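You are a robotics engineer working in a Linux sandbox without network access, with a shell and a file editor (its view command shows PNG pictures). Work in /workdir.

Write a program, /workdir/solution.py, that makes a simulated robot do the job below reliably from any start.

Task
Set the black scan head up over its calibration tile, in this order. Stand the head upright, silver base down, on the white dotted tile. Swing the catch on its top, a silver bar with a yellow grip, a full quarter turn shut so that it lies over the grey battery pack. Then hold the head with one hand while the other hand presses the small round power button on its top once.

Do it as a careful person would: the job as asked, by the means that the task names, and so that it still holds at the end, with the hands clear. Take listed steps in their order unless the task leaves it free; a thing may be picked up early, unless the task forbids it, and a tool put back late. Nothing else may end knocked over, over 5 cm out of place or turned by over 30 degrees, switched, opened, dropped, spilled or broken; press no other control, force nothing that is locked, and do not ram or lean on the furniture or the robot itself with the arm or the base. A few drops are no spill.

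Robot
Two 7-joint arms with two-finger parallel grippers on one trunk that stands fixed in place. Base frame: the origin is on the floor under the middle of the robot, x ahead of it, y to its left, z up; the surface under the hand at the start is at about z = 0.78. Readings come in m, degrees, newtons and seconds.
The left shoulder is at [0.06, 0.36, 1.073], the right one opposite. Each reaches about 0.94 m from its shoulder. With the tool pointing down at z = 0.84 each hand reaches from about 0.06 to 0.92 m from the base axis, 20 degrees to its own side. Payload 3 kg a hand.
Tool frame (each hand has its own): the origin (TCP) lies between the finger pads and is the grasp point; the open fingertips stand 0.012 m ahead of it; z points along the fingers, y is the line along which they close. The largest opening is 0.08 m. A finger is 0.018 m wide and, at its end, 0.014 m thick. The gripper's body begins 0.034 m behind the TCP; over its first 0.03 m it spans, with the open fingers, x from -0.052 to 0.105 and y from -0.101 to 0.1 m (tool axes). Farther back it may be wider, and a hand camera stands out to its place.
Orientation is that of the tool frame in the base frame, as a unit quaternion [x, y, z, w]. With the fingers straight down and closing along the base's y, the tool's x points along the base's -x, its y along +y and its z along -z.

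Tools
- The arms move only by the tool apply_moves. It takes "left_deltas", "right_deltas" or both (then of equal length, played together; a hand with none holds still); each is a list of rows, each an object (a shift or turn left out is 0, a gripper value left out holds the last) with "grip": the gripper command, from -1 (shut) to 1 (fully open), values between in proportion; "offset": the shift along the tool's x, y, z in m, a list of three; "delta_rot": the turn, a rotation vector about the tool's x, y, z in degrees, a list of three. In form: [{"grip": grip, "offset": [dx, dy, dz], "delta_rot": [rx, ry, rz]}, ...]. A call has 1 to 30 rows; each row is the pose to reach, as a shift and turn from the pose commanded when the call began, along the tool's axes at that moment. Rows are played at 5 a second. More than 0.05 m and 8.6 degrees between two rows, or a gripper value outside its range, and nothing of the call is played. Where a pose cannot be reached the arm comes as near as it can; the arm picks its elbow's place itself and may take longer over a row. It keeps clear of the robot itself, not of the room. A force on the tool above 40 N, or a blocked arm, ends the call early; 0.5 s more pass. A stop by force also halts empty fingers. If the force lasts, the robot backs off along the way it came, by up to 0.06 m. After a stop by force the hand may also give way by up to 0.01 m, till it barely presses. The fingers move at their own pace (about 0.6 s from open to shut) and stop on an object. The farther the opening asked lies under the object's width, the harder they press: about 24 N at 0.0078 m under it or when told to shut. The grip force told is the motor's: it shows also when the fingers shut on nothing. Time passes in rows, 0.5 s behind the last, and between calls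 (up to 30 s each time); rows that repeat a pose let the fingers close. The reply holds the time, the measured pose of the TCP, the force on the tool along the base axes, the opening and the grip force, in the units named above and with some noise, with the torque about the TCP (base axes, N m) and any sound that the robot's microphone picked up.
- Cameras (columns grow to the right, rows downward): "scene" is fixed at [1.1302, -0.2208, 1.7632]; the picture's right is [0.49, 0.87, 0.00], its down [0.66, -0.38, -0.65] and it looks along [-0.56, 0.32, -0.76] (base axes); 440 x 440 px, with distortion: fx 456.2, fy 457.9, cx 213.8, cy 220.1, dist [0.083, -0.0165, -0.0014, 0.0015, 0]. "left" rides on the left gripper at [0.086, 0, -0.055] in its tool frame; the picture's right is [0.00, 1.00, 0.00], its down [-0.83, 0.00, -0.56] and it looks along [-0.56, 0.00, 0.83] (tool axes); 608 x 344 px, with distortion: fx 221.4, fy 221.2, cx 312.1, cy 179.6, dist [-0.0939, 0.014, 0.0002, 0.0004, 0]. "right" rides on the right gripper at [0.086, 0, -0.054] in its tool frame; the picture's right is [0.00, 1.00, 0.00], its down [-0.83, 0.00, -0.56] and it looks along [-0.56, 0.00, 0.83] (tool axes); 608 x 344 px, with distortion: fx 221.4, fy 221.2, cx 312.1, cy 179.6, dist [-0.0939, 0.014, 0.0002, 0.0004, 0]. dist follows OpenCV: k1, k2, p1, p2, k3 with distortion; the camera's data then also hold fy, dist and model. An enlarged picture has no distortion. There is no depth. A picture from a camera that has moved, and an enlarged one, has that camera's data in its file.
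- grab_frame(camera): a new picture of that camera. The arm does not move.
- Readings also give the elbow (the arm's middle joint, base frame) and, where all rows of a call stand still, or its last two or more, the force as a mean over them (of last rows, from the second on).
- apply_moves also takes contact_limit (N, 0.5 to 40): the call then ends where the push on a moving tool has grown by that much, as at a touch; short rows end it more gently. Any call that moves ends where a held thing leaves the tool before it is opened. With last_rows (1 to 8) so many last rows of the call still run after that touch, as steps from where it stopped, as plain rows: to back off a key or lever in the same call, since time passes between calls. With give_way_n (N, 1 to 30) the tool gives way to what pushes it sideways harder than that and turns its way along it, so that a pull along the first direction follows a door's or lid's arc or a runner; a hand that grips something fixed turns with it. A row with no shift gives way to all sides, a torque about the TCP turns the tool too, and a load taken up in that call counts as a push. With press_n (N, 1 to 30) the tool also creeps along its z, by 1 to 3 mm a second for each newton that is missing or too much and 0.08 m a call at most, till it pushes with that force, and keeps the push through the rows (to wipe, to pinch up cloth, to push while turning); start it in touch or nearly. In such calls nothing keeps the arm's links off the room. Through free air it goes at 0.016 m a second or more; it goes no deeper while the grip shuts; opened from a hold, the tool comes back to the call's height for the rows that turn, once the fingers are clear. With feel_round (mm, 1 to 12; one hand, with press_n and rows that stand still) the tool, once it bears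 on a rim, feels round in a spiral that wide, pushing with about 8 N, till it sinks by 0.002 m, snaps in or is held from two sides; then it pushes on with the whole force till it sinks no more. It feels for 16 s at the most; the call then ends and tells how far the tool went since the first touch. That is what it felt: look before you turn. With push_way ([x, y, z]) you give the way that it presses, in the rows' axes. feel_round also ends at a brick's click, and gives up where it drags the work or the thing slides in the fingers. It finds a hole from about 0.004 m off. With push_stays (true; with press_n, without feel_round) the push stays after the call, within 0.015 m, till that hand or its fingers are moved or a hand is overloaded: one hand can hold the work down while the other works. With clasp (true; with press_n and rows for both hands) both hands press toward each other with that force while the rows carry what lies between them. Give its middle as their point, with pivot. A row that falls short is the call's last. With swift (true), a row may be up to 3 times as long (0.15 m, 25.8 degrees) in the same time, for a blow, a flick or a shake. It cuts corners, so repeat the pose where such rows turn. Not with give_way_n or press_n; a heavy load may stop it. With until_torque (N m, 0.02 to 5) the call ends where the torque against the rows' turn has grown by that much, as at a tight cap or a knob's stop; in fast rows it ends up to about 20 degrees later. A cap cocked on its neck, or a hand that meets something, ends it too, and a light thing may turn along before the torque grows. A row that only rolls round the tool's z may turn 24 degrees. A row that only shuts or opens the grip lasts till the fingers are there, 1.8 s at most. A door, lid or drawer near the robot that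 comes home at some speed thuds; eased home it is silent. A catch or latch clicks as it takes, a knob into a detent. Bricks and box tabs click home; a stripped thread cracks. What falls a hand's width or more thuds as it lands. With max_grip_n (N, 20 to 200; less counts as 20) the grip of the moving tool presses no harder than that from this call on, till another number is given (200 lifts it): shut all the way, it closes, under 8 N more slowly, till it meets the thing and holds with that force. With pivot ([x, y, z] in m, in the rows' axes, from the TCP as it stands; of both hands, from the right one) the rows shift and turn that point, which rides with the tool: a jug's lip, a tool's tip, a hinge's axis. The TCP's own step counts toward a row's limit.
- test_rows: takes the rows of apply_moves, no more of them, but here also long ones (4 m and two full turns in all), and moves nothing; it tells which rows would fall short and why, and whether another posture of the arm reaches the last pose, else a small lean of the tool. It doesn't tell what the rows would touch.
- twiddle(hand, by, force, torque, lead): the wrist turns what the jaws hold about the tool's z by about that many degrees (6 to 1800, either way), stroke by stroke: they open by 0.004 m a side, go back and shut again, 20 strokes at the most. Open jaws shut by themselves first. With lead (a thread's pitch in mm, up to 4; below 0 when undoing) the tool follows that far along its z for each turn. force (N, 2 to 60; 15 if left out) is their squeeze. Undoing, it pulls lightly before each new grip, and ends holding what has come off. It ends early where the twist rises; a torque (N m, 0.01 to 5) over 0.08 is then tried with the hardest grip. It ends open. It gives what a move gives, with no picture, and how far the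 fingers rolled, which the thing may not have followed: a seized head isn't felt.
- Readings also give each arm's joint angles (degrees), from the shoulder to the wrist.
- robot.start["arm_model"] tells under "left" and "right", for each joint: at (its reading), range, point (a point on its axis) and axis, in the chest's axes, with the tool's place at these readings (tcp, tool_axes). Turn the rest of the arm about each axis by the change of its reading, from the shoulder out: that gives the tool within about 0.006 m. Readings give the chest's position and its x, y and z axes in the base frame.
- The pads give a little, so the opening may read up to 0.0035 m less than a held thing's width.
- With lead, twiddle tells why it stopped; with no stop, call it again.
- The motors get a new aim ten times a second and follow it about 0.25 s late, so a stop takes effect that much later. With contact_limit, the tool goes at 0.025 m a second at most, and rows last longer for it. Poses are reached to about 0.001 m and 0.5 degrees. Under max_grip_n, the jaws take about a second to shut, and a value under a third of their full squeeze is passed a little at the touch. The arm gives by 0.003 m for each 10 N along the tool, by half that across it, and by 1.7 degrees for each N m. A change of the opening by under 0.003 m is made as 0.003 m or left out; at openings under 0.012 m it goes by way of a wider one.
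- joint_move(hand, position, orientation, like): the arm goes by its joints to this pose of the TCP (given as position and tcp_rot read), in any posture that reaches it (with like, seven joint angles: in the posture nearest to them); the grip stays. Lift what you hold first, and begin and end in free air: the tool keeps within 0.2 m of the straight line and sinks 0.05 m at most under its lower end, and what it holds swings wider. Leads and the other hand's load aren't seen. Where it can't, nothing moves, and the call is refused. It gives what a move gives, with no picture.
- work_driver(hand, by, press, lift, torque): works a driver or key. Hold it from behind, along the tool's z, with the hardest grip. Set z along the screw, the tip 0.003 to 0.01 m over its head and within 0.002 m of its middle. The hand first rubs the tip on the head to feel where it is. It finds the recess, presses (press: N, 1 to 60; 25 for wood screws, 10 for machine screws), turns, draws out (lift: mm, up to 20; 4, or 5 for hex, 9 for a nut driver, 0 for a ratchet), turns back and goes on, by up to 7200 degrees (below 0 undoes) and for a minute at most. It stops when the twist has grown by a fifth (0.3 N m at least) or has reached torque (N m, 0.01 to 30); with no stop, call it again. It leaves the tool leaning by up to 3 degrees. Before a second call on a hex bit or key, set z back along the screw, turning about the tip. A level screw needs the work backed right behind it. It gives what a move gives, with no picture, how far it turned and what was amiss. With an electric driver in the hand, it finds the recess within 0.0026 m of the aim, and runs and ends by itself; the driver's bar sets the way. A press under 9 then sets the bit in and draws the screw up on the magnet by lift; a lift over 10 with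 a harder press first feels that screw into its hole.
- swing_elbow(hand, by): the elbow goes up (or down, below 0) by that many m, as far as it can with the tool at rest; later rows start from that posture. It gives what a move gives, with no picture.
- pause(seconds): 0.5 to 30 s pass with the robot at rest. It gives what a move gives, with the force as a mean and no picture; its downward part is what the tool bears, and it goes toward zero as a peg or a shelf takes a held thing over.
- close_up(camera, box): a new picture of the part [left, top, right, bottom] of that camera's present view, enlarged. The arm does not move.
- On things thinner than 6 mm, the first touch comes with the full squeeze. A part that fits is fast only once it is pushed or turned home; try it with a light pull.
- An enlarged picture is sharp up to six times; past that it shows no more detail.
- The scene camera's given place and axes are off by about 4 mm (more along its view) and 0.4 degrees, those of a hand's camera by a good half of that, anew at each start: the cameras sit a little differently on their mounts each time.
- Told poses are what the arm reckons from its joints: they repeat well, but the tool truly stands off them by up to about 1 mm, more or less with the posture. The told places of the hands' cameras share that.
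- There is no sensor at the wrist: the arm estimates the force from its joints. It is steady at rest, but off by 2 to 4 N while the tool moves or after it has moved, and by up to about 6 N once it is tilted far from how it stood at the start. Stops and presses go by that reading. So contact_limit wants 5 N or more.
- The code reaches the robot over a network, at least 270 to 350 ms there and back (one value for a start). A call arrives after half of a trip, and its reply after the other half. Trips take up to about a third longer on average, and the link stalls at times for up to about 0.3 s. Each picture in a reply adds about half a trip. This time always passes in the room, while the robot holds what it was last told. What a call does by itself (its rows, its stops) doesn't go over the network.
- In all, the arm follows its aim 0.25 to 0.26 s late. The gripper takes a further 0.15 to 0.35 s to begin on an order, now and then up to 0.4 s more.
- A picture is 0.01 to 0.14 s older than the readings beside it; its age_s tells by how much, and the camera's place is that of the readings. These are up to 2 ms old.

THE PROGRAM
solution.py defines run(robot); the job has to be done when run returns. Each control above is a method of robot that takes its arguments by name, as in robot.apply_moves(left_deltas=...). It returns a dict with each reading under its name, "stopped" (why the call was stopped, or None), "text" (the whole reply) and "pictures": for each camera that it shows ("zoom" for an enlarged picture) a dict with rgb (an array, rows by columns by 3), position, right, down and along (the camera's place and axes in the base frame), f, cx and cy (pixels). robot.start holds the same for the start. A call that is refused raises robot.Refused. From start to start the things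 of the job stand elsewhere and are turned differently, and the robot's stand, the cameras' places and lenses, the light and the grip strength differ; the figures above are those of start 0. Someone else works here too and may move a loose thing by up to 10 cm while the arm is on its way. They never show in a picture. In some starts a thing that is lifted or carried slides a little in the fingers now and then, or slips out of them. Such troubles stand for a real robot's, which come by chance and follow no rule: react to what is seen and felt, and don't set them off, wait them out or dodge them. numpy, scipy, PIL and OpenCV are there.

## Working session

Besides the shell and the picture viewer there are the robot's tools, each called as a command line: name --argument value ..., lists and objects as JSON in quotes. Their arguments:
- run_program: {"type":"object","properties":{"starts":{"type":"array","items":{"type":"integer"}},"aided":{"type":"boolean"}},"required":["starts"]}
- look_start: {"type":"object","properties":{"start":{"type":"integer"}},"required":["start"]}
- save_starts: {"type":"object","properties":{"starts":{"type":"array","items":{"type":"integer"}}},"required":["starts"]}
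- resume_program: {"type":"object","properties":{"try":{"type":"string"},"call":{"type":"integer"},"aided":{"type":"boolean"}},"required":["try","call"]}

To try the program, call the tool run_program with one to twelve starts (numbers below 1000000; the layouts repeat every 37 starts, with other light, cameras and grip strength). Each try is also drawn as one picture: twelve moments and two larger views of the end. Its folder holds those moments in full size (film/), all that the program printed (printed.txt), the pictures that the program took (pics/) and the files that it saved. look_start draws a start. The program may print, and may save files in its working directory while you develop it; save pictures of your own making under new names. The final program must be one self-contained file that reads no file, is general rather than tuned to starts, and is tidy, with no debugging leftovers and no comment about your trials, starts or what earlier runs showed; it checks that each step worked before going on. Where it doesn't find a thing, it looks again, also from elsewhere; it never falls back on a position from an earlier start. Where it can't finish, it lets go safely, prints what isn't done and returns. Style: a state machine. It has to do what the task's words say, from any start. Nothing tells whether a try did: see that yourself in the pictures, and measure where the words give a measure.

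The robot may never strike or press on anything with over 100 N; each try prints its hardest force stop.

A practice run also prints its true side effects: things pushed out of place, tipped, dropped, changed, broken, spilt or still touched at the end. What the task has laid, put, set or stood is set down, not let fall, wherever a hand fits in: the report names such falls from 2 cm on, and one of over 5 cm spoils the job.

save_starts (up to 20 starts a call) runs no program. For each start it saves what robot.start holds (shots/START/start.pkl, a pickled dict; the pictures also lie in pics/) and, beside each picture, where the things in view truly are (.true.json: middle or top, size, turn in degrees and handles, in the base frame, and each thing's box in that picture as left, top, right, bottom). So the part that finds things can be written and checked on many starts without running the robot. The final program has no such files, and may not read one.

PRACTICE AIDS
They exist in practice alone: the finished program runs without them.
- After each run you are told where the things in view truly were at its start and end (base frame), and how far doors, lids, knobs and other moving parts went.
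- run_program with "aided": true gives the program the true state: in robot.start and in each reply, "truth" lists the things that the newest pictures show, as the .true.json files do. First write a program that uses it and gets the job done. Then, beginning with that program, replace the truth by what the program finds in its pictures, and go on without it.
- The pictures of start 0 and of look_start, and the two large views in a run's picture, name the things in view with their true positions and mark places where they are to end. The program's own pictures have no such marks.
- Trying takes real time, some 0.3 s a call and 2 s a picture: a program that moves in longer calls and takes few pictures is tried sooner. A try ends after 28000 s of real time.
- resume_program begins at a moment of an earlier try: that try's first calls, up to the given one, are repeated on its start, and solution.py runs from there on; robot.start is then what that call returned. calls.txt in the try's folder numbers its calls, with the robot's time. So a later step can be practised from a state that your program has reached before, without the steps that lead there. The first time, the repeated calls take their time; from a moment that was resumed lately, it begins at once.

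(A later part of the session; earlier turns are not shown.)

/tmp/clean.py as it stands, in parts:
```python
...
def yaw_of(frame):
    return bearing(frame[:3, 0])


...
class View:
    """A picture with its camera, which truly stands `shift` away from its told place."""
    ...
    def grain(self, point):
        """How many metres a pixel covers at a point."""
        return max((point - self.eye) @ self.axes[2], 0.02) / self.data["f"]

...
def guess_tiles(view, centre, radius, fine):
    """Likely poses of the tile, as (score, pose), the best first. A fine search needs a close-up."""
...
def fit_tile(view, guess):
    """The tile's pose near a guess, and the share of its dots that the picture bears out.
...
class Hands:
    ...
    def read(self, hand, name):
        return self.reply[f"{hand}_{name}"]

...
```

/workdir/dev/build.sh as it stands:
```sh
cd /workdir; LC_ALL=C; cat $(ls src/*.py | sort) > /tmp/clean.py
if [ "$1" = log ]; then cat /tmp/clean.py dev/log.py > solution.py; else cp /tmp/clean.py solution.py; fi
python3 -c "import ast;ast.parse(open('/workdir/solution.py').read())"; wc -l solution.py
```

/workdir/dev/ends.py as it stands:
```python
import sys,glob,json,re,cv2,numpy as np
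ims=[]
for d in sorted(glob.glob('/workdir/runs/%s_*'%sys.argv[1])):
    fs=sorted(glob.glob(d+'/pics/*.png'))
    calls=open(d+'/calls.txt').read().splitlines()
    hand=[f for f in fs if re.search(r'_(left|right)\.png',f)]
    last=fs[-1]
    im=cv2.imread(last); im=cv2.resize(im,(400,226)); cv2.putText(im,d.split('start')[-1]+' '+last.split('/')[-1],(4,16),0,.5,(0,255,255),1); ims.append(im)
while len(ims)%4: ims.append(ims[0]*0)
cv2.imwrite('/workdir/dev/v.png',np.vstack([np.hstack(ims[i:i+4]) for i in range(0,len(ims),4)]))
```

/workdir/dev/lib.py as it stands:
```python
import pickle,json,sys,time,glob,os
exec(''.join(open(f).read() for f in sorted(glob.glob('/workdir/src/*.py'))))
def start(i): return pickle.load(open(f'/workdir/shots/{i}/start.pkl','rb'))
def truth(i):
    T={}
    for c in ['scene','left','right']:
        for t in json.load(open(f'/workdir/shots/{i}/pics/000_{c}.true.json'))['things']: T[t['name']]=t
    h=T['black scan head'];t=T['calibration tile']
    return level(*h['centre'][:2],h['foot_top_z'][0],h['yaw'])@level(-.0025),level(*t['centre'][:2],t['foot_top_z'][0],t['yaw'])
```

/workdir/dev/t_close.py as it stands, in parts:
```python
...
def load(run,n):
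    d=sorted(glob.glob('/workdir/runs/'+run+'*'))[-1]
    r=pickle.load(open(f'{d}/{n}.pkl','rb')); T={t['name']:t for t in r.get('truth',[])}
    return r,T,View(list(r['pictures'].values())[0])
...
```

```bash
cd /workdir && python3 dev/ends.py 080; cp dev/v.png dev/v1.png; sed -n 1,40p runs/080_start383/calls.txt | tr '\n' ';'; echo; sed -n 1,130p runs/080_start390/calls.txt | awk '{printf "%s:%s ",$1,substr($4,1,2)}'; python3 - <<'EOF'
exec(open('/workdir/dev/lib.py').read())
import json
d='/workdir/runs/080_start390/pics/'
for f in sorted(glob.glob(d+'*.png'))[:70]:
    p=json.load(open(f[:-4]+'.json')); p['rgb']=cv2.imread(f)[...,::-1]
    try: v=View(p)
    except Exception as e: print(e,p.keys()); break
    if 'scene' in f: continue
    g=guess_tiles(v,np.array([.88,-.08,.78]),.2,False)
    if g and g[0][0]>.5 and v.grain(g[0][1][:3,3])<.0012:
        T,s=fit_tile(v,guess_tiles(v,g[0][1][:3,3],.025,True)[0][1])
        if s>.7: print(f.split('/')[-1],T[:2,3].round(3),round(yaw_of(T)))
EOF
```

```text
1 0.9 s close_up;2 2.1 s close_up;3 3.0 s close_up;4 13.7 s joint_move;5 16.1 s joint_move;6 16.4 s test_rows;7 18.1 s apply_moves;8 18.4 s grab_frame;9 20.6 s apply_moves;10 21.0 s grab_frame;11 22.8 s apply_moves;12 25.5 s apply_moves;13 27.2 s apply_moves;14 28.6 s apply_moves;15 30.2 s joint_move;16 31.9 s apply_moves;17 33.8 s apply_moves;18 37.4 s apply_moves;19 38.9 s apply_moves;20 40.5 s apply_moves;21 40.9 s grab_frame;22 41.4 s grab_frame;23 41.9 s grab_frame;24 42.8 s close_up;25 43.9 s close_up;26 44.7 s close_up;27 47.2 s joint_move;28 51.8 s joint_move;29 52.1 s test_rows;30 53.8 s apply_moves;31 54.1 s grab_frame;32 56.5 s apply_moves;33 56.9 s grab_frame;34 58.6 s apply_moves;35 61.2 s apply_moves;36 62.9 s apply_moves;37 64.3 s apply_moves;38 64.7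 s grab_frame;39 70.0 s apply_moves;40 70.4 s grab_frame;
1:cl 2:cl 3:cl 4:jo 5:jo 6:te 7:ap 8:gr 9:ap 10:gr 11:ap 12:ap 13:ap 14:ap 15:ap 16:ap 17:gr 18:ap 19:jo 20:jo 21:te 22:ap 23:gr 24:cl 25:ap 26:gr 27:ap 28:ap 29:jo 30:ap 31:ap 32:ap 33:gr 34:gr 35:gr 36:cl 37:cl 38:jo 39:jo 40:te 41:ap 42:gr 43:ap 44:gr 45:ap 46:ap 47:ap 48:ap 49:gr 50:ap 51:ap 52:gr 53:ap 54:ap 55:ap 56:gr 57:ap 58:ap 59:ap 60:ap 61:ap 62:ap 63:ap 64:gr 65:ap 66:jo 67:jo 68:te 69:ap 70:gr 71:cl 72:ap 73:gr 74:ap 75:ap 76:ap 77:ap 78:ap 79:ap 80:ap 81:gr 82:cl 83:ap 84:jo 85:te 86:ap 87:gr 88:cl 89:ap 90:gr 91:ap 92:ap 93:ap 94:ap 95:ap 96:ap 97:ap 98:ap 99:gr 100:cl 101:ap 102:jo 103:jo 104:te 105:ap 106:gr 107:ap 108:gr 109:ap 110:ap 111:ap 112:ap 113:gr 114:ap 115:gr 116:gr 117:cl 118:gr 119:ap 120:jo 121:ap 122:ap 123:ap 124:ap 125:ap 126:ap 127:ap 128:ap 129:ap 130:ap 001_zoom.png [ 0.936 -0.083] -77
002_zoom.png [ 0.932 -0.087] -77
030_zoom.png [ 0.929 -0.085] -77
033_right.png [ 0.929 -0.084] -77
045_zoom.png [ 0.949 -0.032] -77
046_zoom.png [ 0.942 -0.034] -77
065_left.png [ 0.947 -0.034] -77
070_left.png [ 0.948 -0.035] -77
088_zoom.png [ 0.943 -0.033] -77
091_right.png [ 0.942 -0.033] -77
101_zoom.png [ 0.889 -0.05 ] -86
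108_zoom.png [ 0.89  -0.051] -86
110_right.png [ 0.89  -0.051] -86
122_zoom.png [ 0.735 -0.082] -77
141_zoom.png [ 0.739 -0.083] -77
166_zoom.png [ 0.738 -0.081] -77
167_zoom.png [ 0.737 -0.085] -77
169_zoom.png [ 0.737 -0.081] -77
186_zoom.png [ 0.739 -0.084] -77
```

View /workdir/dev/v1.png

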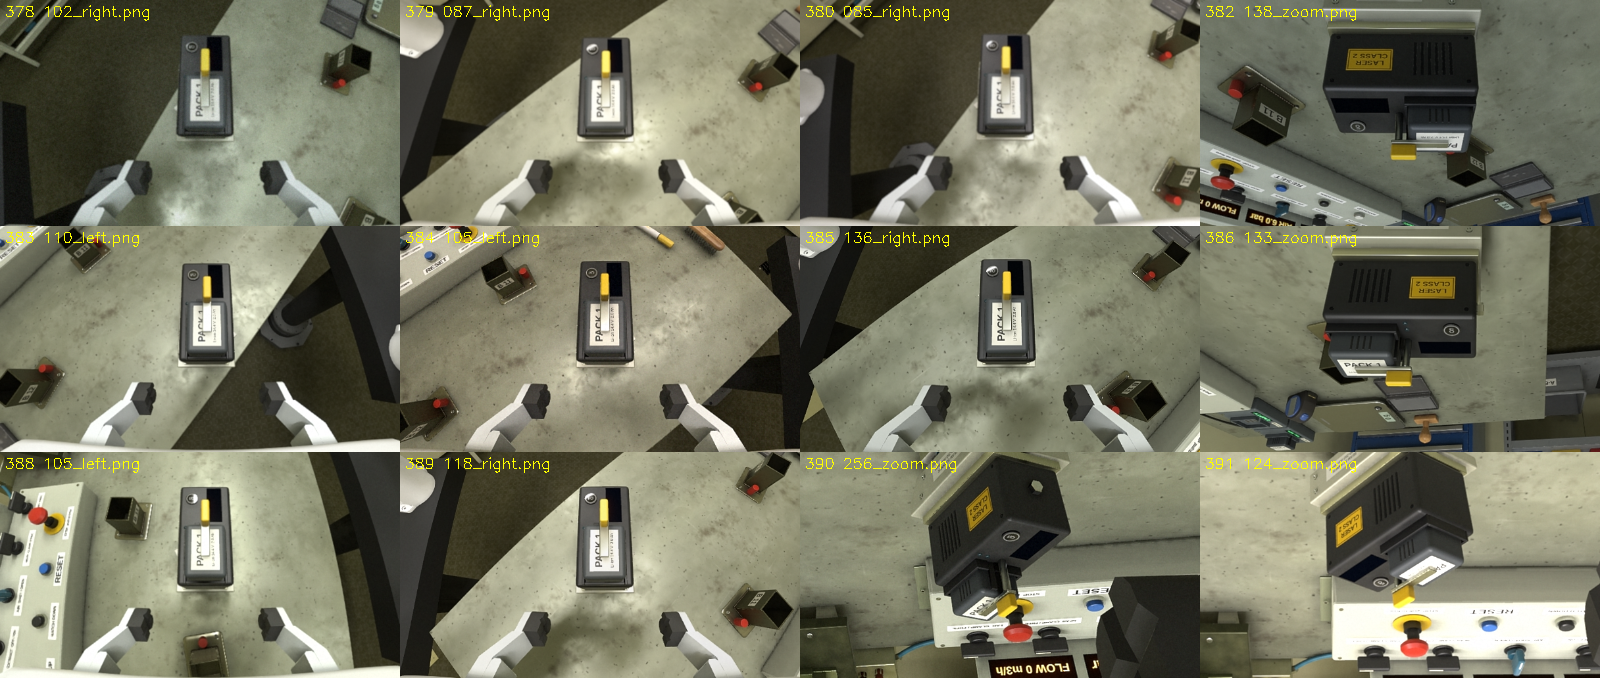

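View /workdir/runs/080_start390/film.png

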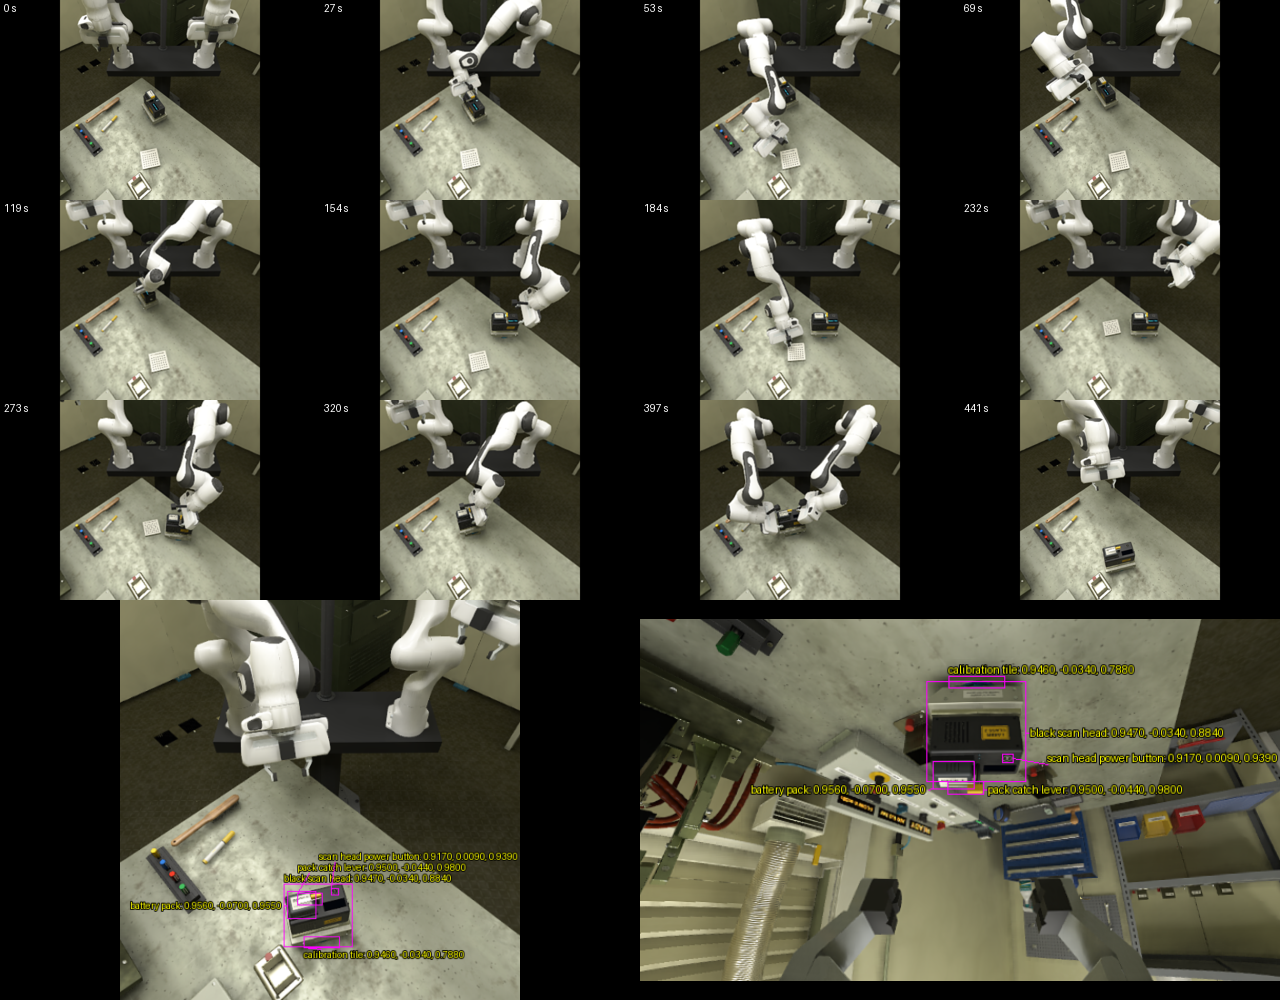

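```bash
cd /workdir && cat > solution.py <<'EOF'
def run(robot):
    s = robot.start
    for k in s:
        if k.endswith(("t_position", "ft_force", "opening", "grip_force")) or k == "stopped":
            print(k, s[k])
    print([l for l in robot.pause(seconds=0.5)["text"].splitlines() if l.startswith(("hardest", "stops", "heard"))])
EOF
grep -n "" runs/080_start390/calls.txt | tail -1
```

```text
223:223 440.5 s close_up
```

resume_program --try "080_start383" --call 14

```text
start 383: the program ran to its end; ended at 30 s after 1 calls; force stops 1, the hardest at 40 N; side effects: none; picture: runs/081_start383/film.png
truly, at the start (base frame, m): black scan head middle [0.479, -0.008, 0.868], turned -49.0 degrees; calibration tile middle [0.68, 0.235, 0.788], turned -53.0 degrees; pack catch lever middle [0.471, -0.017, 0.964], turned to 90.0 degrees (shut 0.0, open 90.0); scan head power button middle [0.525, -0.032, 0.923], slid to -0.0 (shut 0.0, open 0.002)
truly, at the end (base frame, m): black scan head middle [0.478, -0.008, 0.868], turned -49.0 degrees; calibration tile middle [0.68, 0.235, 0.788], turned -53.0 degrees; pack catch lever middle [0.47, -0.018, 0.964], turned to 90.0 degrees (shut 0.0, open 90.0); scan head power button middle [0.524, -0.033, 0.923], slid to -0.0 (shut 0.0, open 0.002); battery pack middle [0.453, 0.021, 0.939], turned -49.0 degrees; wire brush middle [0.541, -0.336, 0.8], turned 139.0 degrees; marker pen middle [0.636, -0.283, 0.789], turned 147.0 degrees
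truly, parts that move: pack catch lever turns from 0 (shut) to 90 (open) degrees: 90 at the start, 90 to 90 on the way, 90 at the end; scan head power button slides from 0 (shut) to 2 (open) mm: -0 at the start, -0 to -0 on the way, -0 at the end
stopped stopped in row 3 (right hand): the force on the tool passed its limit at 40 N (the readings are from after the stop); the commanded pose is now the measured one
left_position [0.4197, 0.3596, 1.2929]
left_ft_force [-1.1, 4.0, -1.2]
left_opening 0.0799
left_grip_force 0.0
right_position [0.4835, -0.0125, 0.9225]
right_ft_force [0.2, 0.2, -0.4]
right_opening 0.0772
right_grip_force 0.0
['stops so far: 1, the hardest at 40 N']
```

resume_program --try "080_start390" --call 223

```text
start 390: the program ran to its end; ended at 442 s after 1 calls; force stops 0; side effects: none; picture: runs/082_start390/film.png
truly, at the start (base frame, m): black scan head middle [0.628, -0.065, 0.868], turned 31.0 degrees; calibration tile middle [0.931, -0.084, 0.788], turned -77.0 degrees; pack catch lever middle [0.635, -0.075, 0.964], turned to 90.0 degrees (shut 0.0, open 90.0); scan head power button middle [0.66, -0.024, 0.923], slid to -0.0 (shut 0.0, open 0.002); battery pack middle [0.595, -0.085, 0.939], turned 31.0 degrees
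truly, at the end (base frame, m): black scan head middle [0.947, -0.034, 0.884], turned 104.0 degrees; calibration tile middle [0.946, -0.034, 0.788], turned -77.0 degrees; pack catch lever middle [0.95, -0.044, 0.98], turned to 0.0 degrees (shut 0.0, open 90.0); scan head power button middle [0.917, 0.009, 0.939], slid to -0.0 (shut 0.0, open 0.002); battery pack middle [0.956, -0.07, 0.955], turned 104.0 degrees
truly, parts that move: pack catch lever turns from 0 (shut) to 90 (open) degrees: 90 at the start, -0 to 90 on the way, 0 at the end; scan head power button slides from 0 (shut) to 2 (open) mm: -0 at the start, -0 to 1.5 on the way, -0 at the end; emergency stop button slides from 0 (shut) to 8 (open) mm: 0 at the start, 0 to 0 on the way, 0 at the end; far clamp lever turns from 0 (shut) to 90 (open) degrees: 0 at the start, 0 to 0 on the way, 0 at the end; near clamp arm turns from 0 (shut) to 55 (open) degrees: -0.3 at the start, -0.3 to -0.3 on the way, -0.3 at the end; near clamp lever turns from 0 (shut) to 90 (open) degrees: 0 at the start, 0 to 0 on the way, 0 at the end
stopped None
left_position [0.4201, 0.3598, 1.2927]
left_ft_force [-0.4, -1.1, 1.7]
left_opening 0.0799
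left_grip_force 0.0
right_position [0.7225, -0.0994, 1.16]
right_ft_force [-0.1, 0.2, 1.4]
right_opening 0.0599
right_grip_force 0.1
[]
```

```bash
cd /workdir && sh dev/build.sh; md5sum solution.py runs/080_start390/solution.py
```

```text
1764 solution.py
7cf2a1f6003ebf8e434e2f392fc1c9b4  solution.py
7cf2a1f6003ebf8e434e2f392fc1c9b4  runs/080_start390/solution.py
```

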